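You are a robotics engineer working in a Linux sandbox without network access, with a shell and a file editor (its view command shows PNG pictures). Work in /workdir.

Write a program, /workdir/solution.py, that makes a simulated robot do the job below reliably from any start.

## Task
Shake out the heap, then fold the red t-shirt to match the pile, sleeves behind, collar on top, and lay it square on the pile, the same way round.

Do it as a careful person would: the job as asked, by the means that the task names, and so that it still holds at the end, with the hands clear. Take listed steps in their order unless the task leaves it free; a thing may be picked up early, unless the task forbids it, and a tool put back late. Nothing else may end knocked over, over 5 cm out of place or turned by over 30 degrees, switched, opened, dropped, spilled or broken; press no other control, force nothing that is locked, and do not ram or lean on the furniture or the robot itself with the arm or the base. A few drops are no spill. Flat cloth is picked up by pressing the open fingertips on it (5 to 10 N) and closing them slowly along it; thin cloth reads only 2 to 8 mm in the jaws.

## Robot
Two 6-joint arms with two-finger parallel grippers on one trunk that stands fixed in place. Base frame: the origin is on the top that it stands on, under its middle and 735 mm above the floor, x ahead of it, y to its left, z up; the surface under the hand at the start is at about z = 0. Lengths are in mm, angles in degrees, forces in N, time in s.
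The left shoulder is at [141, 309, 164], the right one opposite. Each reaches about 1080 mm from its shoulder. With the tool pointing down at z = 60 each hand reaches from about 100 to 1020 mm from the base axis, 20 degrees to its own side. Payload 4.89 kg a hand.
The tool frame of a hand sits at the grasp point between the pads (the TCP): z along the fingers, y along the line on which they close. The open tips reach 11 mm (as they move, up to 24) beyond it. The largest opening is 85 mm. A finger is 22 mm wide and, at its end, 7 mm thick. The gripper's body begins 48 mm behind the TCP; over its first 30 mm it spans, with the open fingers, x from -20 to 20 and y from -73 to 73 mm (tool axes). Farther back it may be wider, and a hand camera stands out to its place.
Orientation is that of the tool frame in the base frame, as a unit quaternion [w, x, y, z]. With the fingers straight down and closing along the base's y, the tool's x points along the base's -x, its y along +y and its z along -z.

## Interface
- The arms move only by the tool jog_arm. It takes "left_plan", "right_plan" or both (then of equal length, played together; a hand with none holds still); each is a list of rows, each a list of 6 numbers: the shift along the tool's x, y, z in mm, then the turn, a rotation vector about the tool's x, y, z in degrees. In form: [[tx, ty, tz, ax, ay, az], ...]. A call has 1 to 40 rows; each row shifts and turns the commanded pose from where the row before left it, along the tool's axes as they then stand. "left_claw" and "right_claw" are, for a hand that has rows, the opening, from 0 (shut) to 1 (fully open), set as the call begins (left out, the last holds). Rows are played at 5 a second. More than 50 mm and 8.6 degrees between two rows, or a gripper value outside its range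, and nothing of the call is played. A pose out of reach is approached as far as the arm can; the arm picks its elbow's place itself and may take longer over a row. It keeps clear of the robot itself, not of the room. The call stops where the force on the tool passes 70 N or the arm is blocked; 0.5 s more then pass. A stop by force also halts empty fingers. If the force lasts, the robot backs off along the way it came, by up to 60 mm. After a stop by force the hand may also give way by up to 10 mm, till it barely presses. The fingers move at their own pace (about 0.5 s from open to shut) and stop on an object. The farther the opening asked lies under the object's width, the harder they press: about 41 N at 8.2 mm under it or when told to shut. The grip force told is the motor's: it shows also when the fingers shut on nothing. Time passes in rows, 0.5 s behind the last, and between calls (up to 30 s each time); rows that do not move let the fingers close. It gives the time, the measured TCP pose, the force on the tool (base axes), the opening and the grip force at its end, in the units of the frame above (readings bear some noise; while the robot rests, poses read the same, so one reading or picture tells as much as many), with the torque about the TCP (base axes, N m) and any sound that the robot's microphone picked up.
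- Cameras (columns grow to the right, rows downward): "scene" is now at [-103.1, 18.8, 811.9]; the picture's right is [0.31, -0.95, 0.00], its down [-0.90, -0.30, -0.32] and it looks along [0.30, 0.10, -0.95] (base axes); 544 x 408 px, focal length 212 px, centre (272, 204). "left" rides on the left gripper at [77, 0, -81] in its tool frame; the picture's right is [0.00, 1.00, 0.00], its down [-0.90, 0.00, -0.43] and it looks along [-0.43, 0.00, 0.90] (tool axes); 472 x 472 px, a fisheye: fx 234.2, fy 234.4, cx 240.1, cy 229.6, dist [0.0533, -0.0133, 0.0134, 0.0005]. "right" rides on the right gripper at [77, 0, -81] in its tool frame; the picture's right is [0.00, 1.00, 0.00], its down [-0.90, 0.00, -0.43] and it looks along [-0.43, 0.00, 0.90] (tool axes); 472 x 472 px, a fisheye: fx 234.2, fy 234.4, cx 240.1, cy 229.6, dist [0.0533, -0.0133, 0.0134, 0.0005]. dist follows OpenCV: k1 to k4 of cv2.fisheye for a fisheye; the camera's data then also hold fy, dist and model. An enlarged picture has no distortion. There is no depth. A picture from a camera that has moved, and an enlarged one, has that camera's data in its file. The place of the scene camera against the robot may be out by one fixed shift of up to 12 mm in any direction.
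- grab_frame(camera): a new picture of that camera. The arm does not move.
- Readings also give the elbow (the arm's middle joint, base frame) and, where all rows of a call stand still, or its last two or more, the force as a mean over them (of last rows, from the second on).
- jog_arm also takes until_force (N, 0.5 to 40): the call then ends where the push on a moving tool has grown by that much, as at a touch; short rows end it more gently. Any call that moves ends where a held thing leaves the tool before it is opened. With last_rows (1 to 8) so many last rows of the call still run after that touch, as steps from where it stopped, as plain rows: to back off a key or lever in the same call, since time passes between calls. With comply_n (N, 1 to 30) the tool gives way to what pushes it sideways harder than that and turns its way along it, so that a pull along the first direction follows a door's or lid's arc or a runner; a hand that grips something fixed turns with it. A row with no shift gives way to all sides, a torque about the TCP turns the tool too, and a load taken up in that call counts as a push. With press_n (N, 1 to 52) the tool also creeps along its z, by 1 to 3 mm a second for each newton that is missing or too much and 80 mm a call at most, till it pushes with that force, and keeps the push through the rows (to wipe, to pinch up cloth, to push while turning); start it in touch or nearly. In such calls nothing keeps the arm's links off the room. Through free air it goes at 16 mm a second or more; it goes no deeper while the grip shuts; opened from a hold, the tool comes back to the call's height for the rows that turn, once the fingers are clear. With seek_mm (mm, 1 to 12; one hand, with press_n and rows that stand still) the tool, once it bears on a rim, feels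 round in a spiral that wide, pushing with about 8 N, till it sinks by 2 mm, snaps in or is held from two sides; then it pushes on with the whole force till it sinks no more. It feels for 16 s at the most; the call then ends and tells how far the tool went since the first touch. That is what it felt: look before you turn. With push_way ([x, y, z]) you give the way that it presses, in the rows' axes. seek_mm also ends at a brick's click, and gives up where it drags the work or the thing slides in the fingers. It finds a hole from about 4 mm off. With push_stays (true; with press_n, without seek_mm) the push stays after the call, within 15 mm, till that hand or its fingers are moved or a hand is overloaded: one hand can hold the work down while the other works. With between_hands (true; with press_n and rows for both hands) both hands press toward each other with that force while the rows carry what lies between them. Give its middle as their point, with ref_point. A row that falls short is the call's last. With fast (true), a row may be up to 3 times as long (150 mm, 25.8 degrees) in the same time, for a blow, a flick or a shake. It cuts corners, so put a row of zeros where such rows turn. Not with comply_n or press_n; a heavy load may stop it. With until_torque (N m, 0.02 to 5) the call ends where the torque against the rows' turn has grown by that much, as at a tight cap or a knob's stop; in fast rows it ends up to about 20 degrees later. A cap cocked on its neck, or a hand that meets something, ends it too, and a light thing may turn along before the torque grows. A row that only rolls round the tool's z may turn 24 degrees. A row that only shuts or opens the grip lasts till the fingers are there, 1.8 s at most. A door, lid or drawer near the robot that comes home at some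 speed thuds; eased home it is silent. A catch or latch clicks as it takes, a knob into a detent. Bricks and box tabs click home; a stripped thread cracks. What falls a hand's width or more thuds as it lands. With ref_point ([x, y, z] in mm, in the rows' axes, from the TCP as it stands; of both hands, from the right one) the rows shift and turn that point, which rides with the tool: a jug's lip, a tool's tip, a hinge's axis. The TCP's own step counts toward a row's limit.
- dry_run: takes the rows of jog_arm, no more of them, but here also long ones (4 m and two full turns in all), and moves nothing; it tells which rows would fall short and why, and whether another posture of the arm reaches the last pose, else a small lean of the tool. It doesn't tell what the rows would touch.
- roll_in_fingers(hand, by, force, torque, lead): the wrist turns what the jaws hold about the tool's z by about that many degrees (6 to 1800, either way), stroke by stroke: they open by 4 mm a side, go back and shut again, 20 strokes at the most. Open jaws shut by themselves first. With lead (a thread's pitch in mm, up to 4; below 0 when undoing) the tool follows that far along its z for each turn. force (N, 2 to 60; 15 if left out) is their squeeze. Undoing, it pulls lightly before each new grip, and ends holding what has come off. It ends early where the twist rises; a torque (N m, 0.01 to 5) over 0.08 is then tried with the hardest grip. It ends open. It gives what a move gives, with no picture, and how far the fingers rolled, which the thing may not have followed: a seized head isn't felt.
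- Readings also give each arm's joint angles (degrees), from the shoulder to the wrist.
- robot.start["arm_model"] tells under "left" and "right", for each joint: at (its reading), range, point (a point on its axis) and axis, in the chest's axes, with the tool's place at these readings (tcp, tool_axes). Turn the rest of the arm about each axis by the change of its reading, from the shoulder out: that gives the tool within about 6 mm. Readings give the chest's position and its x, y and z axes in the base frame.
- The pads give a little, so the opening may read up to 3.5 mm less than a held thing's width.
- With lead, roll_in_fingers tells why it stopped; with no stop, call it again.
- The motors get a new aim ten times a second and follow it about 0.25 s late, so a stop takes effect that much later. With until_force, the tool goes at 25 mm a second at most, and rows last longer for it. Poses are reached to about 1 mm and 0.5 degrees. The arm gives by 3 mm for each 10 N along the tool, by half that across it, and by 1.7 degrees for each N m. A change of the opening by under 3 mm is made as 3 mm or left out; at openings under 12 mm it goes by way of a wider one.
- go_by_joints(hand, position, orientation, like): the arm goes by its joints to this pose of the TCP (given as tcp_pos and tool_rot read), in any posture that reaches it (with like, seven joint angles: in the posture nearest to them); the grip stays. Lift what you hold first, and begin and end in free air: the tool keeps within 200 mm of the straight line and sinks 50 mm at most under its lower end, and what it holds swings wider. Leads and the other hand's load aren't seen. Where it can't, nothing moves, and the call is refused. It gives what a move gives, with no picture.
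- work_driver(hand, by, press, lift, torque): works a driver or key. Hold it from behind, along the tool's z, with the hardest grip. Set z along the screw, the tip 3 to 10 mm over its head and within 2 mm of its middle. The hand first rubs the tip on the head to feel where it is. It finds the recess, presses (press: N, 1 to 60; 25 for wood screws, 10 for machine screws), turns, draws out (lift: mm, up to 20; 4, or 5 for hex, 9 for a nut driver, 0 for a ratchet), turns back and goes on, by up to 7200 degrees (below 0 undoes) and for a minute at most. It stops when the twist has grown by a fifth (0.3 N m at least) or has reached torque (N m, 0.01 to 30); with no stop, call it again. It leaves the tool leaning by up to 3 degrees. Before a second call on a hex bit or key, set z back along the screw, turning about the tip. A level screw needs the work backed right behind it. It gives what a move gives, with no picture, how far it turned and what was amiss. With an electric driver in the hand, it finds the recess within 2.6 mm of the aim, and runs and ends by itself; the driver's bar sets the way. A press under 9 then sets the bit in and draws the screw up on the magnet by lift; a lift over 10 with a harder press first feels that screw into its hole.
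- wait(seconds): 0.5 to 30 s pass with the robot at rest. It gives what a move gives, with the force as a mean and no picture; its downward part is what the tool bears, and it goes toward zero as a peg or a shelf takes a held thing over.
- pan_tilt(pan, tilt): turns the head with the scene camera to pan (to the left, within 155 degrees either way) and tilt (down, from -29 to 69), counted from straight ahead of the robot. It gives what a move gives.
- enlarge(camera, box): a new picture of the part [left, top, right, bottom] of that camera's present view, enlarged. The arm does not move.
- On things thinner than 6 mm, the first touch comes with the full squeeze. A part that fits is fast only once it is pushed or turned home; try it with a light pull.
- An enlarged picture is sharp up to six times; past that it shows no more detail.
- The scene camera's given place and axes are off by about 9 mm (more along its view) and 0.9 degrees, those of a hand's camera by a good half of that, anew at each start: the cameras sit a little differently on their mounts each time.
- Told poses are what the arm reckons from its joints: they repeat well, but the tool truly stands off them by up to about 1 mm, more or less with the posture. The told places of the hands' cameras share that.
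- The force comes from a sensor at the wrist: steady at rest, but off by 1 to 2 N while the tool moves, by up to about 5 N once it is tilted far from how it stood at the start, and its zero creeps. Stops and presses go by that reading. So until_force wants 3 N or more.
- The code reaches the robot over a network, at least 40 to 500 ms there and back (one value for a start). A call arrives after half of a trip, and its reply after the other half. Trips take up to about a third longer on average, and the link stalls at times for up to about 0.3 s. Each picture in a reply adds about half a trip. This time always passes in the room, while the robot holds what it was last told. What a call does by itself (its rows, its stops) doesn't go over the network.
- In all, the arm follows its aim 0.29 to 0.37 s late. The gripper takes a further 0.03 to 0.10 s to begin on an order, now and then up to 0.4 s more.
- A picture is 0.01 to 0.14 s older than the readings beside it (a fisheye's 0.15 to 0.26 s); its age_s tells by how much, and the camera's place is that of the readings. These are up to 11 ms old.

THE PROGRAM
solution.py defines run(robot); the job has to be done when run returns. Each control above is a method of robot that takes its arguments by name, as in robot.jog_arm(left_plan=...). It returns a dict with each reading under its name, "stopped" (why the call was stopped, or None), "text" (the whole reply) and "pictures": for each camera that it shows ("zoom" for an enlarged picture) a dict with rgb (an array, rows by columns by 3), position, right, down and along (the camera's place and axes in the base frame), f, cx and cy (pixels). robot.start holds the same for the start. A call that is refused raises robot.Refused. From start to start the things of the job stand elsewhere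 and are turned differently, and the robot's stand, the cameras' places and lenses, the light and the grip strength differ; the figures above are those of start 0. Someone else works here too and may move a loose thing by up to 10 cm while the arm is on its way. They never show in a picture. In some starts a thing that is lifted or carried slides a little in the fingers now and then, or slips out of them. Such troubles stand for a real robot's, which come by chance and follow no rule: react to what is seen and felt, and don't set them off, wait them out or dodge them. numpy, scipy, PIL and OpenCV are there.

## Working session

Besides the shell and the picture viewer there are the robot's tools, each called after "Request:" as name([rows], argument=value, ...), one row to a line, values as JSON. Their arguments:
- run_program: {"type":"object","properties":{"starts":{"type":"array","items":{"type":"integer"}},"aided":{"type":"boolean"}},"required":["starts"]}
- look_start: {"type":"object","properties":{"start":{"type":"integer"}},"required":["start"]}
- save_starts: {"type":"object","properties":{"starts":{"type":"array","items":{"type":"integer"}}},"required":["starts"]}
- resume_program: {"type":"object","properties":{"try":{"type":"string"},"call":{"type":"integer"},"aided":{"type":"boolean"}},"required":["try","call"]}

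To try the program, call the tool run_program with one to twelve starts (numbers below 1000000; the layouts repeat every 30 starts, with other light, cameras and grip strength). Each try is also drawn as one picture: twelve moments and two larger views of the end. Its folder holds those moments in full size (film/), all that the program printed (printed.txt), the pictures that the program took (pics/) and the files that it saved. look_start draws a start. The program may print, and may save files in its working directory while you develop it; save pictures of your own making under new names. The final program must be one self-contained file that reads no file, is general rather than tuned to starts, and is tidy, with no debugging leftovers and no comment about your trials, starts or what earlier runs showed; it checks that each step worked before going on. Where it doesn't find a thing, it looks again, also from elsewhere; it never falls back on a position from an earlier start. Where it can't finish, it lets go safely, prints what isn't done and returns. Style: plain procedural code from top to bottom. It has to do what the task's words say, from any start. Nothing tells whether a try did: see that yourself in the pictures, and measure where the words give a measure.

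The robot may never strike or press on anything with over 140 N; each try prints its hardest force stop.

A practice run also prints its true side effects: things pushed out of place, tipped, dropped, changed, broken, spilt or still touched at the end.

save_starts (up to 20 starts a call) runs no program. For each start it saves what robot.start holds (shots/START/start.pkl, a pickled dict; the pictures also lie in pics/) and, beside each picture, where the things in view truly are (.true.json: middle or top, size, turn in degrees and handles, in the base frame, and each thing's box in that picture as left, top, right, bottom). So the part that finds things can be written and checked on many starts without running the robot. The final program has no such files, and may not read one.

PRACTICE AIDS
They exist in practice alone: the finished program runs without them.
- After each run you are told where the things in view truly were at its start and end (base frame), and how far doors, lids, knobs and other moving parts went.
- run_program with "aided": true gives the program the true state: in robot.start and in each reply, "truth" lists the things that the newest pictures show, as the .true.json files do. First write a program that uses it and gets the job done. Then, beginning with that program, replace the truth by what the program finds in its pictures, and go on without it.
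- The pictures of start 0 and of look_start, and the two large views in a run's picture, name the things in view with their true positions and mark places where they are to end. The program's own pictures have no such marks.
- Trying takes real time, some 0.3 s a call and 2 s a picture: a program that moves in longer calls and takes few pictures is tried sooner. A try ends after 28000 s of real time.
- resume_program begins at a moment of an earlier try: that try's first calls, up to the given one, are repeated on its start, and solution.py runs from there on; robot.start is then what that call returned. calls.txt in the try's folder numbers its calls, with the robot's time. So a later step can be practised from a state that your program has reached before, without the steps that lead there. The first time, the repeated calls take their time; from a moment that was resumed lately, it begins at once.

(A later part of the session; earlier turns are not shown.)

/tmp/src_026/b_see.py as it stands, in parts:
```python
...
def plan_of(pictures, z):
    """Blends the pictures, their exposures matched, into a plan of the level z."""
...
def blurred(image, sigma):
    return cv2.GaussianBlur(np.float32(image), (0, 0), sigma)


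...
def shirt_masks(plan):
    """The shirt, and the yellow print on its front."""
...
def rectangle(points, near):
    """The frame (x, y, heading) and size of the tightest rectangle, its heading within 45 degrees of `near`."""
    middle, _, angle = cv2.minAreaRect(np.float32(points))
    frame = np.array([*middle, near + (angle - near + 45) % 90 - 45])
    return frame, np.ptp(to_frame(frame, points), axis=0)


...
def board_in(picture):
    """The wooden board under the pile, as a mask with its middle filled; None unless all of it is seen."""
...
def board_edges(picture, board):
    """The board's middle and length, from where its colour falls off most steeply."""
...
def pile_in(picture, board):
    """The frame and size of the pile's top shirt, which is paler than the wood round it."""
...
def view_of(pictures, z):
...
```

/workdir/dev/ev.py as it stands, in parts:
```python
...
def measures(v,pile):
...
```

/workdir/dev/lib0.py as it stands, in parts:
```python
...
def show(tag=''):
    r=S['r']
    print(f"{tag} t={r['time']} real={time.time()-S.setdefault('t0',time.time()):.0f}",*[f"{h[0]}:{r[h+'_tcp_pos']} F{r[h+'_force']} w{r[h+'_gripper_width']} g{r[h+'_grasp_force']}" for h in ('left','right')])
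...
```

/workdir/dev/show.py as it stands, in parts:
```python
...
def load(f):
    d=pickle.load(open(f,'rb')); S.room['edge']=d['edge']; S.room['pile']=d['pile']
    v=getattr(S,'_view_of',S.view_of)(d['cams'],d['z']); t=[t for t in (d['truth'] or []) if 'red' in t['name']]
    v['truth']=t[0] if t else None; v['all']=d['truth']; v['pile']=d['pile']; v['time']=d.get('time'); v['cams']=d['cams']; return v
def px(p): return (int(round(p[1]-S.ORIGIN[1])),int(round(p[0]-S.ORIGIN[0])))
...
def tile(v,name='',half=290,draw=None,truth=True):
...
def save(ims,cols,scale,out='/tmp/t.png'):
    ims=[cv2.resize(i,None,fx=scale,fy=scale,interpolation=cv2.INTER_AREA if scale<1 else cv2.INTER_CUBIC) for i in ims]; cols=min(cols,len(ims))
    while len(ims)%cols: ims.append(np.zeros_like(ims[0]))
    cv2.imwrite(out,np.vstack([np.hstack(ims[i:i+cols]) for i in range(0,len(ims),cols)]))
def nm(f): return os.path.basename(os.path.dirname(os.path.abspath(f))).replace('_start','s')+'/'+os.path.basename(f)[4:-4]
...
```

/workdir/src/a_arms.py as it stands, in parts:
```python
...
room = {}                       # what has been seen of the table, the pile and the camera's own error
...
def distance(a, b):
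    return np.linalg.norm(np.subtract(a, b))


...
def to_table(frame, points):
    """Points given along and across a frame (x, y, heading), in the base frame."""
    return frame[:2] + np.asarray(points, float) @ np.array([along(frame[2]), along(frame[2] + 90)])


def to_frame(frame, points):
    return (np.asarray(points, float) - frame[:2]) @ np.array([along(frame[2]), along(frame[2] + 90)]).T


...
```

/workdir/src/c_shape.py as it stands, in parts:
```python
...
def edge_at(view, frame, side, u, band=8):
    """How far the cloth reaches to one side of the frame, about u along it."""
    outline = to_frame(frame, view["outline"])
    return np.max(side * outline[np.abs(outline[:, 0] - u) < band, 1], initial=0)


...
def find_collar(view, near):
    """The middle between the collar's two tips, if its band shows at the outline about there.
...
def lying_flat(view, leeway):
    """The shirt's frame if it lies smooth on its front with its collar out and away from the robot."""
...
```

Request:
run_program(starts=[66,67,68,69,70,71,72,73,74,75,76,77])

```text
start 66: the program ran to its end; ended at 302 s after 154 calls; force stops 0; side effects: none; picture: runs/027_start66/film.png
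truly, at the start (base frame, mm): red t-shirt middle [123.0, 129.0, 32.0], its own corners (two of the hem, then the upper outer ends) [[44.0, 125.0, 1.0], [116.0, 134.0, 1.0], [172.0, 31.0, 1.0], [68.0, 206.0, 1.0]], the middle of its top edge [207.0, 107.0, 5.0], 21% lying open; folded cream t-shirt middle [353.0, 308.0, 41.0], turned 100.0 degrees; folded blue t-shirt middle [351.0, 310.0, 20.0], turned 98.0 degrees; linen board middle [354.0, 313.0, 5.0], turned 99.0 degrees
truly, at the end (base frame, mm): red t-shirt middle [367.0, 311.0, 67.0], its own corners (two of the hem, then the upper outer ends) [[293.0, 269.0, 57.0], [281.0, 358.0, 53.0], [312.0, 285.0, 76.0], [332.0, 311.0, 65.0]], the middle of its top edge [257.0, 282.0, 53.0], 28% lying open; folded cream t-shirt middle [353.0, 308.0, 41.0], turned 100.0 degrees; folded blue t-shirt middle [351.0, 310.0, 20.0], turned 98.0 degrees; linen board middle [354.0, 313.0, 5.0], turned 99.0 degrees

start 67: the program ran to its end; ended at 307 s after 150 calls; force stops 0; side effects: none; picture: runs/027_start67/film.png
truly, at the start (base frame, mm): red t-shirt middle [117.0, 111.0, 32.0], its own corners (two of the hem, then the upper outer ends) [[196.0, 115.0, 1.0], [124.0, 106.0, 1.0], [68.0, 209.0, 1.0], [172.0, 34.0, 1.0]], the middle of its top edge [33.0, 133.0, 5.0], 21% lying open; folded cream t-shirt middle [419.0, 290.0, 41.0], turned 111.0 degrees; folded blue t-shirt middle [416.0, 297.0, 20.0], turned 109.0 degrees; linen board middle [418.0, 295.0, 5.0], turned 110.0 degrees
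truly, at the end (base frame, mm): red t-shirt middle [428.0, 296.0, 67.0], its own corners (two of the hem, then the upper outer ends) [[393.0, 231.0, 70.0], [334.0, 310.0, 53.0], [348.0, 311.0, 58.0], [383.0, 253.0, 68.0]], the middle of its top edge [318.0, 251.0, 58.0], 27% lying open; folded cream t-shirt middle [419.0, 290.0, 41.0], turned 111.0 degrees; folded blue t-shirt middle [416.0, 297.0, 20.0], turned 109.0 degrees; linen board middle [418.0, 295.0, 5.0], turned 110.0 degrees

start 68: the program ran to its end; ended at 286 s after 148 calls; force stops 0; side effects: none; picture: runs/027_start68/film.png
truly, at the start (base frame, mm): red t-shirt middle [117.0, 111.0, 32.0], its own corners (two of the hem, then the upper outer ends) [[196.0, 115.0, 1.0], [124.0, 106.0, 1.0], [68.0, 209.0, 1.0], [172.0, 34.0, 1.0]], the middle of its top edge [33.0, 133.0, 5.0], 21% lying open; folded cream t-shirt middle [439.0, 182.0, 41.0], turned 99.0 degrees; folded blue t-shirt middle [437.0, 185.0, 20.0], turned 96.0 degrees; linen board middle [439.0, 187.0, 5.0], turned 97.0 degrees
truly, at the end (base frame, mm): red t-shirt middle [449.0, 189.0, 66.0], its own corners (two of the hem, then the upper outer ends) [[380.0, 101.0, 66.0], [366.0, 209.0, 60.0], [419.0, 132.0, 79.0], [414.0, 255.0, 63.0]], the middle of its top edge [334.0, 188.0, 53.0], 27% lying open; folded cream t-shirt middle [439.0, 182.0, 41.0], turned 99.0 degrees; folded blue t-shirt middle [437.0, 185.0, 20.0], turned 96.0 degrees; linen board middle [439.0, 187.0, 5.0], turned 97.0 degrees

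start 69: the program ran to its end; ended at 347 s after 182 calls; force stops 0; side effects: none; picture: runs/027_start69/film.png
truly, at the start (base frame, mm): red t-shirt middle [123.0, 129.0, 32.0], its own corners (two of the hem, then the upper outer ends) [[44.0, 125.0, 1.0], [116.0, 134.0, 1.0], [172.0, 31.0, 1.0], [68.0, 206.0, 1.0]], the middle of its top edge [207.0, 107.0, 5.0], 21% lying open; folded cream t-shirt middle [460.0, 284.0, 41.0], turned 90.0 degrees; folded blue t-shirt middle [461.0, 294.0, 20.0], turned 87.0 degrees; linen board middle [462.0, 289.0, 5.0], turned 89.0 degrees
truly, at the end (base frame, mm): red t-shirt middle [467.0, 286.0, 68.0], its own corners (two of the hem, then the upper outer ends) [[399.0, 244.0, 61.0], [393.0, 337.0, 58.0], [433.0, 296.0, 75.0], [434.0, 339.0, 73.0]], the middle of its top edge [344.0, 284.0, 52.0], 28% lying open; folded cream t-shirt middle [460.0, 284.0, 41.0], turned 90.0 degrees; folded blue t-shirt middle [461.0, 294.0, 20.0], turned 87.0 degrees; linen board middle [462.0, 289.0, 5.0], turned 89.0 degrees
trying again: the arms would be in each other's way

start 70: the program ran to its end; ended at 256 s after 134 calls; force stops 0; side effects: none; picture: runs/027_start70/film.png
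truly, at the start (base frame, mm): red t-shirt middle [117.0, 111.0, 32.0], its own corners (two of the hem, then the upper outer ends) [[196.0, 115.0, 1.0], [124.0, 106.0, 1.0], [68.0, 209.0, 1.0], [172.0, 34.0, 1.0]], the middle of its top edge [33.0, 133.0, 5.0], 21% lying open; folded cream t-shirt middle [373.0, 273.0, 41.0], turned 95.0 degrees; folded blue t-shirt middle [371.0, 279.0, 20.0], turned 93.0 degrees; linen board middle [373.0, 279.0, 5.0], turned 94.0 degrees
truly, at the end (base frame, mm): red t-shirt middle [390.0, 278.0, 66.0], its own corners (two of the hem, then the upper outer ends) [[302.0, 221.0, 62.0], [301.0, 319.0, 58.0], [340.0, 266.0, 66.0], [361.0, 304.0, 70.0]], the middle of its top edge [282.0, 271.0, 53.0], 28% lying open; folded cream t-shirt middle [373.0, 273.0, 41.0], turned 95.0 degrees; folded blue t-shirt middle [371.0, 279.0, 20.0], turned 93.0 degrees; linen board middle [373.0, 279.0, 5.0], turned 94.0 degrees

start 71: the program ran to its end; ended at 335 s after 167 calls; force stops 0; side effects: none; picture: runs/027_start71/film.png
truly, at the start (base frame, mm): red t-shirt middle [117.0, 111.0, 32.0], its own corners (two of the hem, then the upper outer ends) [[196.0, 115.0, 1.0], [124.0, 106.0, 1.0], [68.0, 209.0, 1.0], [172.0, 34.0, 1.0]], the middle of its top edge [33.0, 133.0, 5.0], 21% lying open; folded cream t-shirt middle [402.0, 284.0, 41.0], turned 96.0 degrees; folded blue t-shirt middle [400.0, 288.0, 20.0], turned 94.0 degrees; linen board middle [403.0, 289.0, 5.0], turned 95.0 degrees
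truly, at the end (base frame, mm): red t-shirt middle [414.0, 284.0, 65.0], its own corners (two of the hem, then the upper outer ends) [[355.0, 230.0, 66.0], [339.0, 326.0, 63.0], [369.0, 224.0, 76.0], [345.0, 255.0, 64.0]], the middle of its top edge [300.0, 274.0, 53.0], 28% lying open; folded cream t-shirt middle [402.0, 284.0, 41.0], turned 96.0 degrees; folded blue t-shirt middle [400.0, 288.0, 20.0], turned 94.0 degrees; linen board middle [403.0, 289.0, 5.0], turned 95.0 degrees

start 72: the program ran to its end; ended at 588 s after 276 calls; force stops 0; side effects: none; picture: runs/027_start72/film.png
truly, at the start (base frame, mm): red t-shirt middle [117.0, 111.0, 32.0], its own corners (two of the hem, then the upper outer ends) [[196.0, 115.0, 1.0], [124.0, 106.0, 1.0], [68.0, 209.0, 1.0], [172.0, 34.0, 1.0]], the middle of its top edge [33.0, 133.0, 5.0], 21% lying open; folded cream t-shirt middle [367.0, 298.0, 41.0], turned 106.0 degrees; folded blue t-shirt middle [365.0, 301.0, 20.0], turned 103.0 degrees; linen board middle [367.0, 303.0, 5.0], turned 105.0 degrees
truly, at the end (base frame, mm): red t-shirt middle [380.0, 306.0, 67.0], its own corners (two of the hem, then the upper outer ends) [[318.0, 260.0, 63.0], [304.0, 342.0, 54.0], [319.0, 274.0, 69.0], [348.0, 329.0, 71.0]], the middle of its top edge [267.0, 279.0, 53.0], 27% lying open; folded cream t-shirt middle [367.0, 298.0, 41.0], turned 106.0 degrees; folded blue t-shirt middle [365.0, 301.0, 20.0], turned 103.0 degrees; linen board middle [367.0, 303.0, 5.0], turned 105.0 degrees

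start 73: the program ran to its end; ended at 242 s after 113 calls; force stops 0; side effects: none; picture: runs/027_start73/film.png
truly, at the start (base frame, mm): red t-shirt middle [123.0, 129.0, 32.0], its own corners (two of the hem, then the upper outer ends) [[44.0, 125.0, 1.0], [116.0, 134.0, 1.0], [172.0, 31.0, 1.0], [68.0, 206.0, 1.0]], the middle of its top edge [207.0, 107.0, 5.0], 21% lying open; folded cream t-shirt middle [394.0, 254.0, 41.0], turned 92.0 degrees; folded blue t-shirt middle [394.0, 262.0, 20.0], turned 89.0 degrees; linen board middle [395.0, 259.0, 5.0], turned 91.0 degrees
truly, at the end (base frame, mm): red t-shirt middle [404.0, 251.0, 67.0], its own corners (two of the hem, then the upper outer ends) [[337.0, 212.0, 70.0], [313.0, 291.0, 53.0], [346.0, 251.0, 79.0], [358.0, 199.0, 80.0]], the middle of its top edge [298.0, 242.0, 53.0], 26% lying open; folded cream t-shirt middle [394.0, 254.0, 41.0], turned 92.0 degrees; folded blue t-shirt middle [395.0, 262.0, 20.0], turned 89.0 degrees; linen board middle [395.0, 259.0, 5.0], turned 91.0 degrees

start 74: the program ran to its end; ended at 282 s after 155 calls; force stops 0; side effects: none; picture: runs/027_start74/film.png
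truly, at the start (base frame, mm): red t-shirt middle [117.0, 111.0, 32.0], its own corners (two of the hem, then the upper outer ends) [[196.0, 115.0, 1.0], [124.0, 106.0, 1.0], [68.0, 209.0, 1.0], [172.0, 34.0, 1.0]], the middle of its top edge [33.0, 133.0, 5.0], 21% lying open; folded cream t-shirt middle [407.0, 306.0, 41.0], turned 87.0 degrees; folded blue t-shirt middle [409.0, 317.0, 20.0], turned 84.0 degrees; linen board middle [409.0, 311.0, 5.0], turned 86.0 degrees
truly, at the end (base frame, mm): red t-shirt middle [426.0, 303.0, 67.0], its own corners (two of the hem, then the upper outer ends) [[346.0, 261.0, 56.0], [346.0, 372.0, 59.0], [377.0, 364.0, 74.0], [401.0, 344.0, 71.0]], the middle of its top edge [310.0, 298.0, 53.0], 27% lying open; folded cream t-shirt middle [407.0, 306.0, 41.0], turned 87.0 degrees; folded blue t-shirt middle [409.0, 317.0, 20.0], turned 84.0 degrees; linen board middle [409.0, 311.0, 5.0], turned 86.0 degrees

start 75: the program ran to its end; ended at 252 s after 134 calls; force stops 0; side effects: none; picture: runs/027_start75/film.png
truly, at the start (base frame, mm): red t-shirt middle [117.0, 111.0, 32.0], its own corners (two of the hem, then the upper outer ends) [[196.0, 115.0, 1.0], [124.0, 106.0, 1.0], [68.0, 209.0, 1.0], [172.0, 34.0, 1.0]], the middle of its top edge [33.0, 133.0, 5.0], 21% lying open; folded cream t-shirt middle [401.0, 282.0, 41.0], turned 100.0 degrees; folded blue t-shirt middle [399.0, 283.0, 20.0], turned 98.0 degrees; linen board middle [402.0, 287.0, 5.0], turned 99.0 degrees
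truly, at the end (base frame, mm): red t-shirt middle [412.0, 285.0, 63.0], its own corners (two of the hem, then the upper outer ends) [[343.0, 212.0, 57.0], [317.0, 305.0, 56.0], [375.0, 234.0, 66.0], [369.0, 330.0, 65.0]], the middle of its top edge [290.0, 274.0, 53.0], 29% lying open; folded cream t-shirt middle [402.0, 282.0, 41.0], turned 100.0 degrees; folded blue t-shirt middle [399.0, 283.0, 20.0], turned 98.0 degrees; linen board middle [402.0, 287.0, 5.0], turned 99.0 degrees

start 76: the program ran to its end; ended at 346 s after 153 calls; force stops 0; side effects: none; picture: runs/027_start76/film.png
truly, at the start (base frame, mm): red t-shirt middle [123.0, 129.0, 32.0], its own corners (two of the hem, then the upper outer ends) [[44.0, 125.0, 1.0], [116.0, 134.0, 1.0], [172.0, 31.0, 1.0], [68.0, 206.0, 1.0]], the middle of its top edge [207.0, 107.0, 5.0], 21% lying open; folded cream t-shirt middle [396.0, 249.0, 41.0], turned 107.0 degrees; folded blue t-shirt middle [394.0, 252.0, 20.0], turned 104.0 degrees; linen board middle [396.0, 254.0, 5.0], turned 105.0 degrees
truly, at the end (base frame, mm): red t-shirt middle [407.0, 250.0, 68.0], its own corners (two of the hem, then the upper outer ends) [[350.0, 199.0, 54.0], [324.0, 280.0, 68.0], [356.0, 228.0, 77.0], [368.0, 250.0, 70.0]], the middle of its top edge [298.0, 219.0, 53.0], 28% lying open; folded cream t-shirt middle [397.0, 249.0, 41.0], turned 107.0 degrees; folded blue t-shirt middle [394.0, 252.0, 20.0], turned 104.0 degrees; linen board middle [396.0, 254.0, 5.0], turned 105.0 degrees

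start 77: the program ran to its end; ended at 326 s after 173 calls; force stops 0; side effects: none; picture: runs/027_start77/film.png
truly, at the start (base frame, mm): red t-shirt middle [117.0, 111.0, 32.0], its own corners (two of the hem, then the upper outer ends) [[196.0, 115.0, 1.0], [124.0, 106.0, 1.0], [68.0, 209.0, 1.0], [172.0, 34.0, 1.0]], the middle of its top edge [33.0, 133.0, 5.0], 21% lying open; folded cream t-shirt middle [366.0, 290.0, 41.0], turned 75.0 degrees; folded blue t-shirt middle [371.0, 299.0, 20.0], turned 73.0 degrees; linen board middle [369.0, 294.0, 5.0], turned 74.0 degrees
truly, at the end (base frame, mm): red t-shirt middle [385.0, 291.0, 68.0], its own corners (two of the hem, then the upper outer ends) [[292.0, 269.0, 54.0], [336.0, 361.0, 69.0], [328.0, 263.0, 80.0], [368.0, 333.0, 79.0]], the middle of its top edge [281.0, 322.0, 53.0], 27% lying open; folded cream t-shirt middle [366.0, 290.0, 41.0], turned 75.0 degrees; folded blue t-shirt middle [371.0, 299.0, 20.0], turned 73.0 degrees; linen board middle [369.0, 294.0, 5.0], turned 74.0 degrees
```

```bash
cd /workdir; cp solution.py /tmp/solution_027.py; ls runs/027_start66; ls runs/027_start66/pics | tail -12; cat runs/027_start66/pics/$(ls runs/027_start66/pics | grep right.json | tail -1); echo; ls runs/027_start66/film
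```

```text
calls.txt
film
film.png
pics
printed.txt
solution.py
181_right.json
181_right.png
183_right.json
183_right.png
184_zoom.json
184_zoom.png
185_zoom.json
185_zoom.png
186_zoom.json
186_zoom.png
187_zoom.json
187_zoom.png
{"position": [343.6, 286.3, 466.3], "right": [-0.0121, 0.9734, 0.2287], "down": [0.8466, -0.1118, 0.5204], "along": [0.5321, 0.1999, -0.8228], "f": 234.2, "cx": 240.1, "cy": 229.6, "fy": 234.4, "dist": [0.0533, -0.0133, 0.0134, 0.0005], "model": "fisheye", "age_s": 0.23}
00_0s.png
01_21s.png
02_44s.png
03_60s.png
04_83s.png
05_102s.png
06_132s.png
07_159s.png
08_186s.png
09_221s.png
10_259s.png
11_302s.png
```

View /workdir/runs/027_start66/film.png

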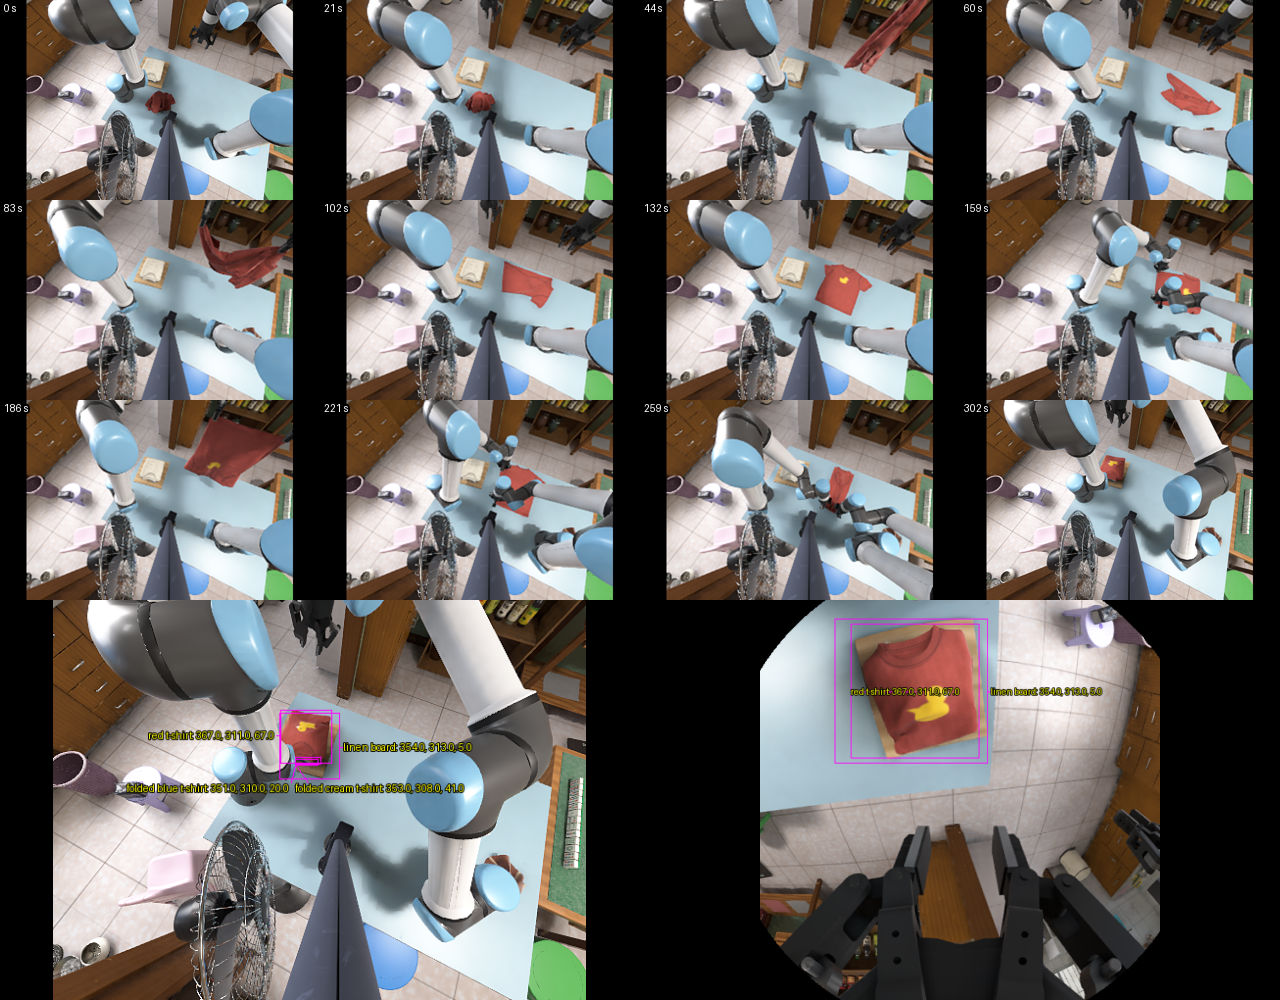

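```bash
cd /workdir; ls shots | tr '\n' ' '; cat > dev/ev2.py <<'E'
"""independent end-state measure of an unaided run, camera fitted to the true board"""
import sys,glob,json,os; sys.path.insert(0,'/workdir/dev')
import show,numpy as np,cv2
from ev import measures
S=show.S
def cam(f):
    c=json.load(open(f)); c['rgb']=cv2.imread(f[:-5]+'.png')[...,::-1]; c['position']=np.array(c['position']); return c
def truth(k):
    T={}
    for f in glob.glob(f'/workdir/shots/{k%30}/pics/*.true.json'):
        d=json.load(open(f)); d=d if isinstance(d,list) else d.get('things',d)
        for t in d: T[t['name']]=t
    return T
ims=[]
for d in sys.argv[1:]:
    k=int(d.split('start')[-1]); T=truth(k); g=lambda n:next(np.r_[t['centre'][:2],t['yaw']-90] for m,t in T.items() if n in m)
    pile,board=g('cream'),g('board'); fs=sorted(glob.glob(d+'/pics/*.json'),key=lambda f:int(os.path.basename(f).split('_')[0]))
    S.room.clear(); S.room['edge']=625
    err=None
    for f in [f for f in fs if 'right' in f][::-1][2:]:
        c=cam(f)
        if S.distance(c['position'][:2],pile[:2])>90 or c['along'][0]<0: continue
        b=S.board_in(c)
        if b is None or S.shirt_masks(S.plan_of([c],50))[0][b].sum()>2000: continue
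        err=np.zeros(3)
        for _ in range(3):
            cc=dict(c,position=c['position']-err); m,l=S.board_edges(cc,S.board_in(cc))
            err+=np.r_[m-board[:2],(l/280-1)*(cc['position'][2]-10)]
        ref=dict(c,position=c['position']-err); cf,cs=S.pile_in(ref,S.board_in(ref)); break
    zs=[dict(cam(f),position=cam(f)['position']-err) for f in fs[-4:]]
    v=S.view_of(zs,66); v['truth']=None; off,size,turn,stick,fill,fr=measures(v,pile)
    col=S.find_collar(v,S.to_table(fr,(-size[0]/2,0)))
    print(k,'off',np.round(off).astype(int),'size',np.round(size).astype(int),'turn %.0f'%turn,'stick',np.round(stick).astype(int),'fill %.2f'%fill,'collar',None if col is None else round(S.to_frame(fr,col)[1]),'| cream seen',np.round(cs),np.round(S.to_frame(pile,cf[:2])),'pics',len(fs))
    def draw(im): cv2.polylines(im,[np.int32([show.px(p) for p in S.to_table(pile,[(114.5,94.5),(-114.5,94.5),(-114.5,-94.5),(114.5,-94.5)])])],True,(255,255,0),1)
    ims.append(show.tile(v,str(k),165,draw))
show.save(ims,4,1.15)
E
python3 dev/ev2.py runs/027_start*
```

```text
0 1 10 11 12 13 14 15 16 17 18 19 2 20 21 22 23 24 25 26 27 28 29 3 4 5 6 7 8 9 66 off [ 4  5  2 11] size [230 204] turn 6 stick [2 9 2] fill 0.88 collar -2 | cream seen [221. 188.] [2. 1.] pics 52
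67 off [ 4  6  1 -2] size [234 192] turn -1 stick [2 5 7] fill 0.90 collar -3 | cream seen [222. 188.] [2. 1.] pics 52
68 off [1 9 2 4] size [227 199] turn -7 stick [ 4  3 14] fill 0.86 collar 8 | cream seen [222. 187.] [2. 3.] pics 47
69 off [-2  4  8  2] size [234 195] turn 1 stick [1 6 6] fill 0.90 collar -2 | cream seen [220. 186.] [2. 1.] pics 62
70 off [  5  10 -11   5] size [221 204] turn 1 stick [1 8 5] fill 0.88 collar 4 | cream seen [222. 187.] [1. 1.] pics 47
71 off [ 6 -1  2  4] size [237 193] turn 1 stick [ 1  6 10] fill 0.88 collar 2 | cream seen [221. 188.] [3. 1.] pics 57
72 off [ 2 12 -1 -1] size [231 200] turn -1 stick [2 8 2] fill 0.88 collar -4 | cream seen [222. 188.] [2. 1.] pics 87
73 off [-1  4 -3 -1] size [223 193] turn 2 stick [ 1 10  3] fill 0.88 collar -10 | cream seen [221. 187.] [1. 2.] pics 42
74 off [ 7  1 -1  5] size [230 191] turn 4 stick [1 2 5] fill 0.90 collar -3 | cream seen [220. 187.] [2. 1.] pics 52
75 off [1 7 7 8] size [236 205] turn 1 stick [ 1  7 10] fill 0.88 collar 11 | cream seen [221. 188.] [3. 2.] pics 47
76 off [1 3 3 5] size [232 197] turn -1 stick [1 7 6] fill 0.87 collar 0 | cream seen [221. 187.] [2. 2.] pics 52
77 off [ 5  6 -7 -4] size [226 191] turn 1 stick [0 3 4] fill 0.91 collar 21 | cream seen [220. 188.] [2. 2.] pics 57
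```

View /tmp/t.png

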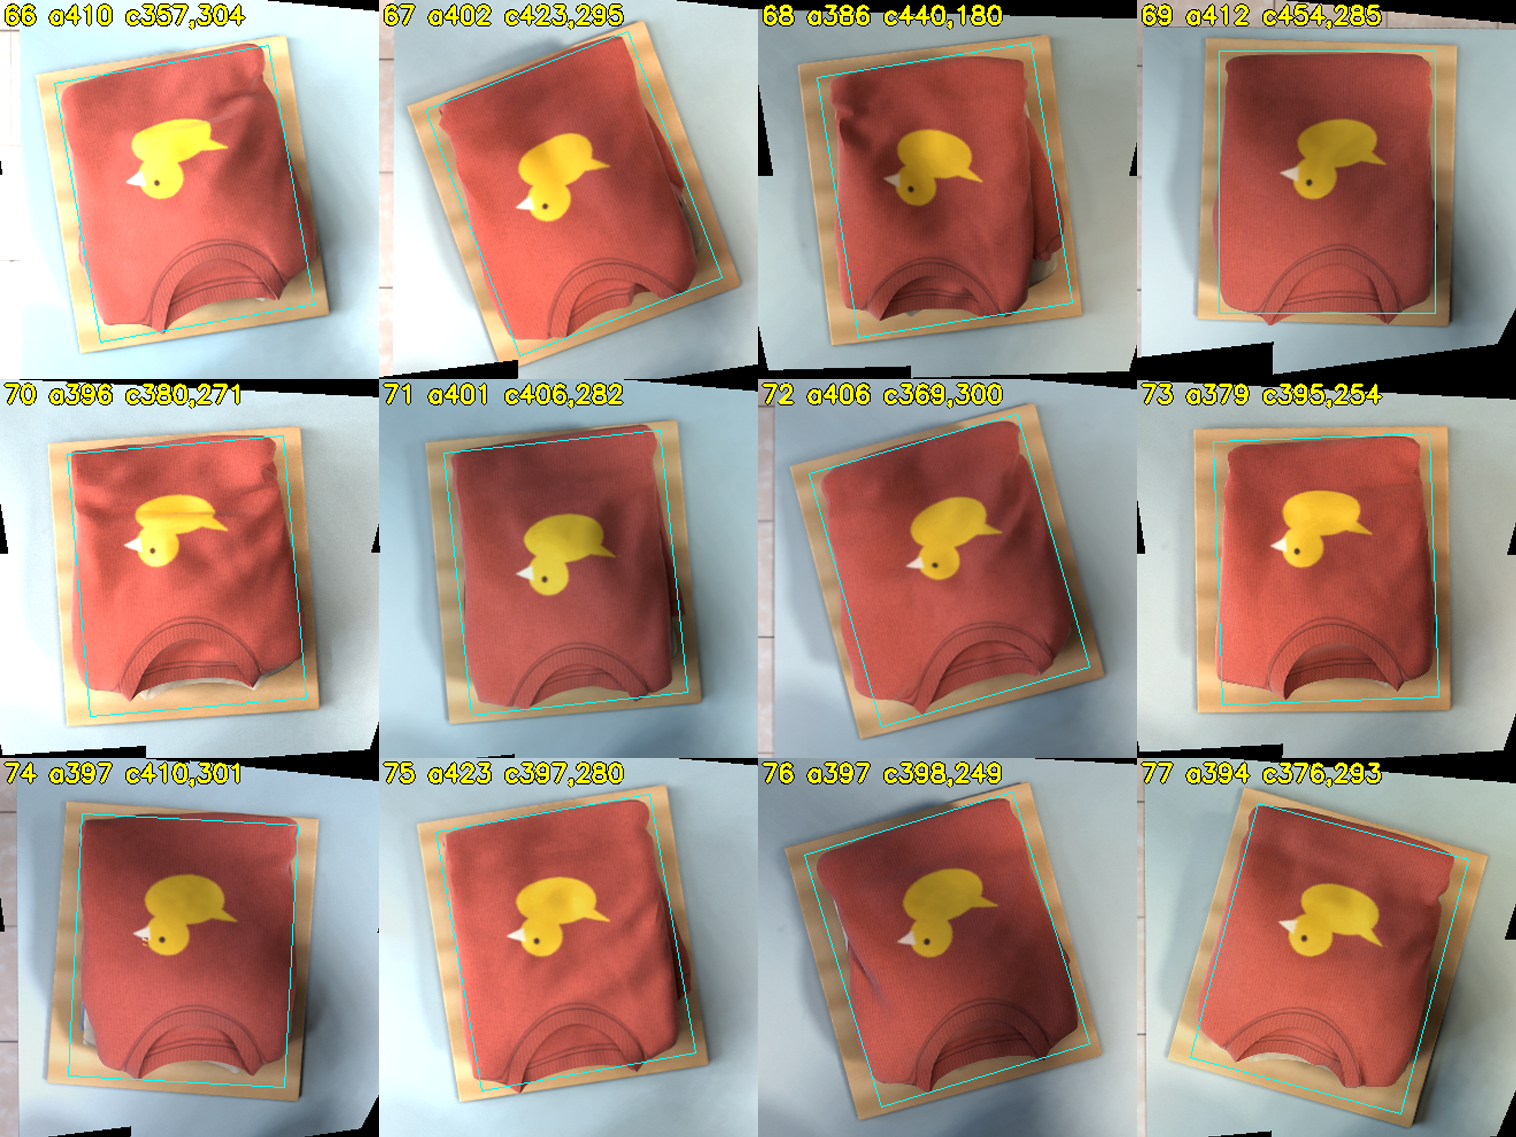

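```bash
cd /workdir; cat > dev/steps.py <<'E'
"""flat / side1 / strip / packet plans of unaided runs"""
import sys,glob,json,os; sys.path.insert(0,'/workdir/dev')
import show,numpy as np,cv2
S=show.S
def cam(f):
    c=json.load(open(f)); c['rgb']=cv2.imread(f[:-5]+'.png')[...,::-1]; c['position']=np.array(c['position']); return c
def groups(d):
    fs=sorted(glob.glob(d+'/pics/*.json'),key=lambda f:int(os.path.basename(f).split('_')[0])); G=[];prev=False
    for f in fs:
        z='zoom' in f
        if z and not prev: G.append([])
        if z: G[-1].append(f)
        prev=z
    return G
if __name__=='__main__':
    S.room['edge']=630; ims=[]
    for d in sys.argv[1:]:
        G=groups(d); k=max(i for i,g in enumerate(G) if len(g)==1)
        for g,z in zip(G[k-3:k+1],(4,4,4,14)):
            v=S.view_of([cam(f) for f in g],z); v['truth']=None; ims.append(show.tile(v,d[-2:]+'/'+os.path.basename(g[0])[:3],260))
    show.save(ims,8 if len(ims)>16 else 4,0.38 if len(ims)>16 else 0.7)
E
python3 dev/steps.py runs/027_start{68,67,77,70}
```

```text
(no output)
```

View /tmp/t.png

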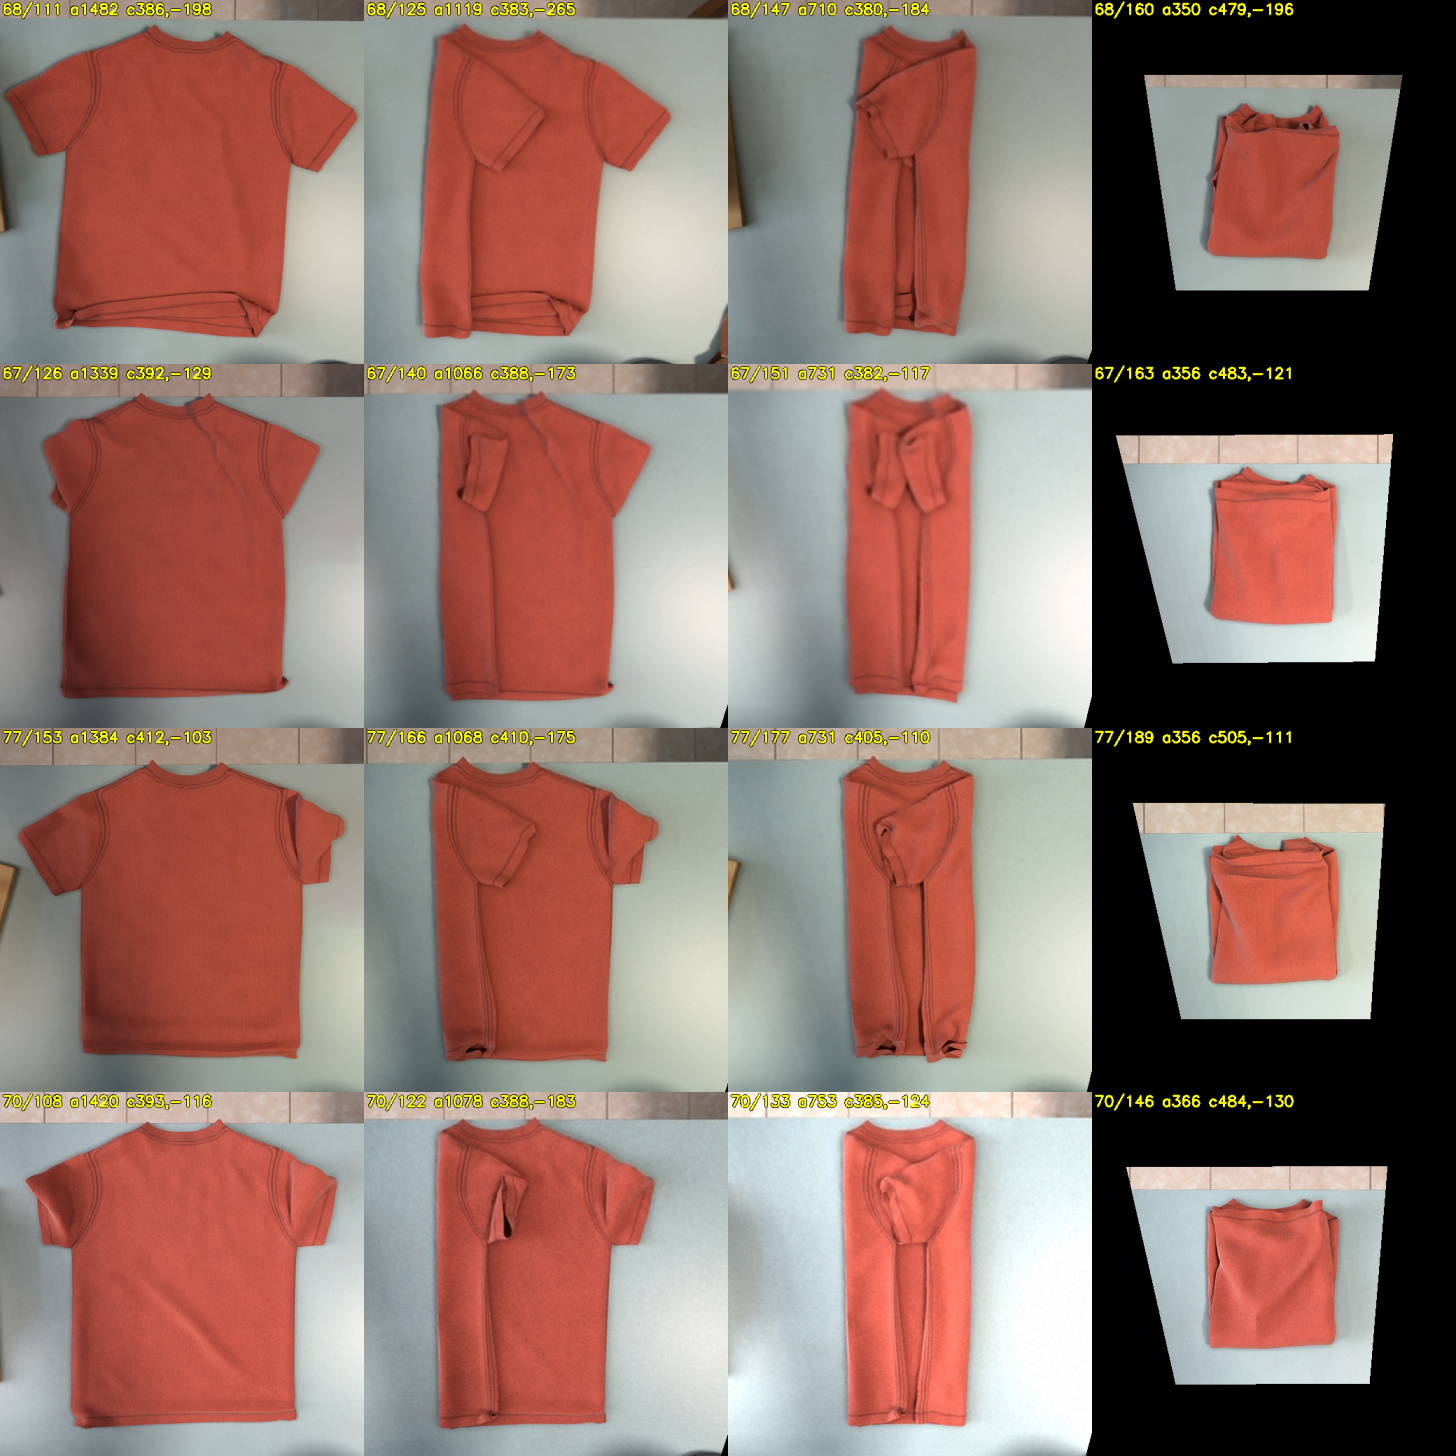

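```bash
cd /workdir; cat > dev/reg.py <<'E'
import sys,glob,re,os; sys.path.insert(0,'/workdir/dev')
import show,steps,numpy as np
S=show.S; rows=[]
def add(name,f,a,b,fr,plan,hemplan):
    for side,before,after in ((1,f,a),(-1,a,b)):
        e=S.edge_at(before,fr,side,320); r=[S.edge_at(after,fr,side,u) for u in (40,130,220,300,370)]; r2=[S.edge_at(b,fr,side,u) for u in (300,370)]
        rows.append((side,e,r[0]-hemplan,r[2]-plan,r[3]-plan,r[4]-plan,r2[0]-plan,name))
for d in sorted(glob.glob('runs/026_start*')):
    for l in open(d+'/log.txt'):
        m=re.search(r'view (\d+)',l)
        if m: last=int(m.group(1))
        m=re.search(r'flat \[(.*)\]',l)
        if m: fr=np.array(m.group(1).split(),float); k0=last
        if 'fold_hem' in l: add(d[-2:],*[show.load(f'{d}/view{k:02d}.pkl') for k in (k0,k0+1,k0+2)],fr,99.5,85.5)
S.room['edge']=630
for d in sorted(glob.glob('runs/027_start*')):
    G=steps.groups(d); k=max(i for i,g in enumerate(G) if len(g)==1)
    V=[S.view_of([steps.cam(f) for f in g],4) for g in G[k-3:k]]; fr=S.lying_flat(V[0],2)
    if fr is not None: add(d[-2:],*V,fr,94.5,83.5)
for side in (1,-1):
    R=sorted([r for r in rows if r[0]==side],key=lambda r:r[1])
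    for r in R: print(side,r[-1],'edge %.0f hem %+.0f u220 %+.0f u300 %+.0f u370 %+.0f final300 %+.0f'%r[1:-1])
    A=np.array([r[1:-1] for r in R])
    for c in range(1,6):
        p=np.polyfit(A[:,0]-200,A[:,c],1); print('  col',c,np.round(p,2),'sd',np.round(A[:,c].std(),1),np.round((A[:,c]-np.polyval(p,A[:,0]-200)).std(),1))
E
python3 dev/reg.py
```

```text
1 74 edge 173 hem +8 u220 -2 u300 -4 u370 -6 final300 -11
1 67 edge 178 hem +5 u220 +1 u300 +1 u370 +0 final300 -5
1 60 edge 182 hem +5 u220 +1 u300 +1 u370 +1 final300 -5
1 54 edge 192 hem +5 u220 +1 u300 +3 u370 +2 final300 -4
1 73 edge 193 hem -4 u220 -1 u300 +4 u370 +9 final300 -1
1 69 edge 195 hem +9 u220 +6 u300 +7 u370 +7 final300 -3
1 58 edge 196 hem +5 u220 -0 u300 -0 u370 +3 final300 -2
1 56 edge 196 hem +5 u220 +4 u300 +8 u370 +8 final300 +2
1 66 edge 196 hem -8 u220 -6 u300 -1 u370 +3 final300 -7
1 61 edge 197 hem +10 u220 -1 u300 -1 u370 -2 final300 -5
1 55 edge 197 hem +8 u220 -1 u300 -2 u370 -5 final300 -7
1 57 edge 199 hem +11 u220 +3 u300 +5 u370 +9 final300 +3
1 76 edge 199 hem +5 u220 +1 u300 +0 u370 -2 final300 -10
1 65 edge 208 hem +9 u220 +2 u300 +1 u370 +2 final300 -4
1 62 edge 208 hem +7 u220 +3 u300 +5 u370 +8 final300 +3
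1 63 edge 209 hem +2 u220 +2 u300 +4 u370 +4 final300 -2
1 72 edge 210 hem +2 u220 -4 u300 -4 u370 -1 final300 -6
1 61 edge 211 hem +7 u220 +3 u300 +6 u370 +6 final300 +3
1 70 edge 213 hem +5 u220 -3 u300 -4 u370 -6 final300 -7
1 64 edge 225 hem +7 u220 -4 u300 -5 u370 -4 final300 -12
1 71 edge 234 hem +5 u220 -1 u300 -2 u370 -5 final300 -10
1 77 edge 241 hem +4 u220 -1 u300 +1 u370 +0 final300 -2
1 59 edge 243 hem +3 u220 -0 u300 +0 u370 +1 final300 -9
1 75 edge 251 hem +5 u220 +1 u300 +0 u370 +1 final300 -2
1 55 edge 254 hem +7 u220 -2 u300 -2 u370 -3 final300 -12
1 68 edge 256 hem +6 u220 +4 u300 +4 u370 +4 final300 -0
  col 1 [0.01 5.1 ] sd 3.8 3.8
  col 2 [-0.01  0.24] sd 2.8 2.8
  col 3 [-0.02  1.18] sd 3.6 3.5
  col 4 [-0.03  1.69] sd 4.6 4.5
  col 5 [-0.02 -4.19] sd 4.5 4.5
-1 73 edge 177 hem -2 u220 -12 u300 -13 u370 -12 final300 -13
-1 55 edge 181 hem -0 u220 -2 u300 +2 u370 +10 final300 +2
-1 71 edge 191 hem +2 u220 -8 u300 -6 u370 -6 final300 -6
-1 54 edge 194 hem -13 u220 -12 u300 -9 u370 +2 final300 -9
-1 67 edge 194 hem -5 u220 -9 u300 -10 u370 -7 final300 -10
-1 63 edge 195 hem -8 u220 -8 u300 +1 u370 +8 final300 +1
-1 56 edge 198 hem -8 u220 -9 u300 -6 u370 -2 final300 -6
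-1 59 edge 199 hem -4 u220 -4 u300 -3 u370 +2 final300 -3
-1 62 edge 201 hem +16 u220 -11 u300 -11 u370 -12 final300 -11
-1 65 edge 204 hem -8 u220 -14 u300 -4 u370 -0 final300 -4
-1 60 edge 205 hem +1 u220 -7 u300 -7 u370 -5 final300 -7
-1 76 edge 208 hem -6 u220 -9 u300 -3 u370 +0 final300 -3
-1 66 edge 209 hem -6 u220 -4 u300 -2 u370 +0 final300 -2
-1 64 edge 212 hem -10 u220 -5 u300 -3 u370 -0 final300 -3
-1 70 edge 218 hem +3 u220 -3 u300 -0 u370 +5 final300 -0
-1 72 edge 224 hem -3 u220 -5 u300 -3 u370 -2 final300 -3
-1 77 edge 224 hem -3 u220 -6 u300 -7 u370 -3 final300 -7
-1 61 edge 227 hem -2 u220 -7 u300 -7 u370 +4 final300 -7
-1 75 edge 228 hem -0 u220 -5 u300 -7 u370 -7 final300 -7
-1 61 edge 234 hem -7 u220 -11 u300 -7 u370 -3 final300 -7
-1 74 edge 235 hem +3 u220 -3 u300 -0 u370 -1 final300 -0
-1 58 edge 237 hem -12 u220 -14 u300 -13 u370 -10 final300 -13
-1 68 edge 243 hem -2 u220 -18 u300 -22 u370 -22 final300 -22
-1 57 edge 244 hem -0 u220 -8 u300 -5 u370 -3 final300 -5
-1 55 edge 244 hem -9 u220 -10 u300 -6 u370 -2 final300 -6
-1 69 edge 249 hem -8 u220 -10 u300 -8 u370 -4 final300 -8
  col 1 [-0.03 -3.19] sd 5.9 5.8
  col 2 [-0.03 -7.81] sd 3.8 3.7
  col 3 [-0.05 -5.37] sd 4.9 4.8
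  col 4 [-0.08 -1.59] sd 6.6 6.4
  col 5 [-0.05 -5.37] sd 4.9 4.8
```

```bash
cd /workdir; cat > dev/ridge.py <<'E'
import sys,glob,re,os,pickle; sys.path.insert(0,'/workdir/dev')
import show,steps,numpy as np,cv2
from scipy import ndimage
S=show.S
if not os.path.exists('/tmp/tops.pkl'):
    V=[]
    for d in sorted(glob.glob('runs/02[1356]_start*')):
        for f in sorted(glob.glob(d+'/view*.pkl')):
            if pickle.load(open(f,'rb'))['z']>50:
                v=show.load(f); V.append((show.nm(f),{k:v[k] for k in ('plan','mask','outline','front','truth')},v['pile'][2]))
    S.room['edge']=630
    for d in sorted(glob.glob('runs/027_start*')):
        G=steps.groups(d); k=max(i for i,g in enumerate(G) if len(g)==1)
        for g in G[k+1:]:
            v=S.view_of([steps.cam(f) for f in g],66); v['truth']=None; V.append((d[-2:],v,0))
    for _,v,_ in V: v['plan']=np.float16(v['plan'])
    pickle.dump(V,open('/tmp/tops.pkl','wb'))
V=pickle.load(open('/tmp/tops.pkl','rb')); S.room['edge']=630; out=[]
for n,v,a in V:
    v['plan']=np.float32(v['plan'])
    if not v['front'] or v['mask'].sum()>47000: continue
    fr,size=S.rectangle(v['outline'],a); r,g,b=cv2.split(S.blurred(v['plan'],1))
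    plain=v['mask']&(r>1.4*g+3)&(np.abs(g-b)<0.3*(r-b))
    plain=ndimage.binary_erosion(plain,iterations=4); q=S.to_frame(fr,S.GRID)
    shade=np.log(v['plan'][...,0]+5); bl=lambda s:S.blurred(shade*plain,s)/(S.blurred(plain,s)+1e-6)
    dd=np.abs(bl(6)-bl(2)); zone=plain&ndimage.binary_erosion(v['mask'],iterations=10)&(np.hypot(q[...,0]+size[0]/2,q[...,1])>88)
    c=np.percentile(dd[zone],98); out.append((c,n,v,dd*zone))
out.sort(key=lambda o:-o[0]); print([(n,round(c,3)) for c,n,_,_ in out])
show.save([show.tile(v,'%.3f '%c+n,135,truth=False) for c,n,v,dd in out],9,0.66)
E
python3 dev/ridge.py
```

```text
[('025s53/03', np.float32(0.165)), ('023s53/09', np.float32(0.156)), ('75', np.float32(0.117)), ('021s40/12', np.float32(0.112)), ('68', np.float32(0.11)), ('026s55/09', np.float32(0.105)), ('021s32/12', np.float32(0.101)), ('021s36/11', np.float32(0.099)), ('023s47/17', np.float32(0.089)), ('026s55/10', np.float32(0.086)), ('021s30/08', np.float32(0.083)), ('023s48/11', np.float32(0.083)), ('023s43/10', np.float32(0.081)), ('023s50/23', np.float32(0.079)), ('70', np.float32(0.078)), ('021s31/09', np.float32(0.078)), ('021s30/09', np.float32(0.074)), ('026s55/11', np.float32(0.073)), ('023s45/09', np.float32(0.069)), ('023s49/08', np.float32(0.069)), ('026s54/08', np.float32(0.069)), ('66', np.float32(0.069)), ('72', np.float32(0.068)), ('023s50/12', np.float32(0.067)), ('023s42/09', np.float32(0.065)), ('026s55/21', np.float32(0.062)), ('021s39/08', np.float32(0.061)), ('71', np.float32(0.06)), ('021s33/11', np.float32(0.06)), ('026s64/16', np.float32(0.059)), ('023s44/08', np.float32(0.054)), ('023s52/10', np.float32(0.054)), ('026s59/09', np.float32(0.054)), ('023s46/10', np.float32(0.049)), ('77', np.float32(0.047)), ('73', np.float32(0.046)), ('023s44/10', np.float32(0.045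)), ('026s62/10', np.float32(0.044)), ('021s37/09', np.float32(0.043)), ('023s44/19', np.float32(0.043)), ('026s60/10', np.float32(0.043)), ('026s61/08', np.float32(0.042)), ('021s34/11', np.float32(0.042)), ('021s41/09', np.float32(0.04)), ('023s49/09', np.float32(0.04)), ('76', np.float32(0.04)), ('026s56/20', np.float32(0.04)), ('026s61/17', np.float32(0.039)), ('026s57/09', np.float32(0.039)), ('023s44/20', np.float32(0.038)), ('026s65/10', np.float32(0.038)), ('023s44/09', np.float32(0.038)), ('026s58/17', np.float32(0.035)), ('023s51/11', np.float32(0.03)), ('67', np.float32(0.03)), ('026s63/10', np.float32(0.028)), ('69', np.float32(0.028)), ('74', np.float32(0.026))]
```

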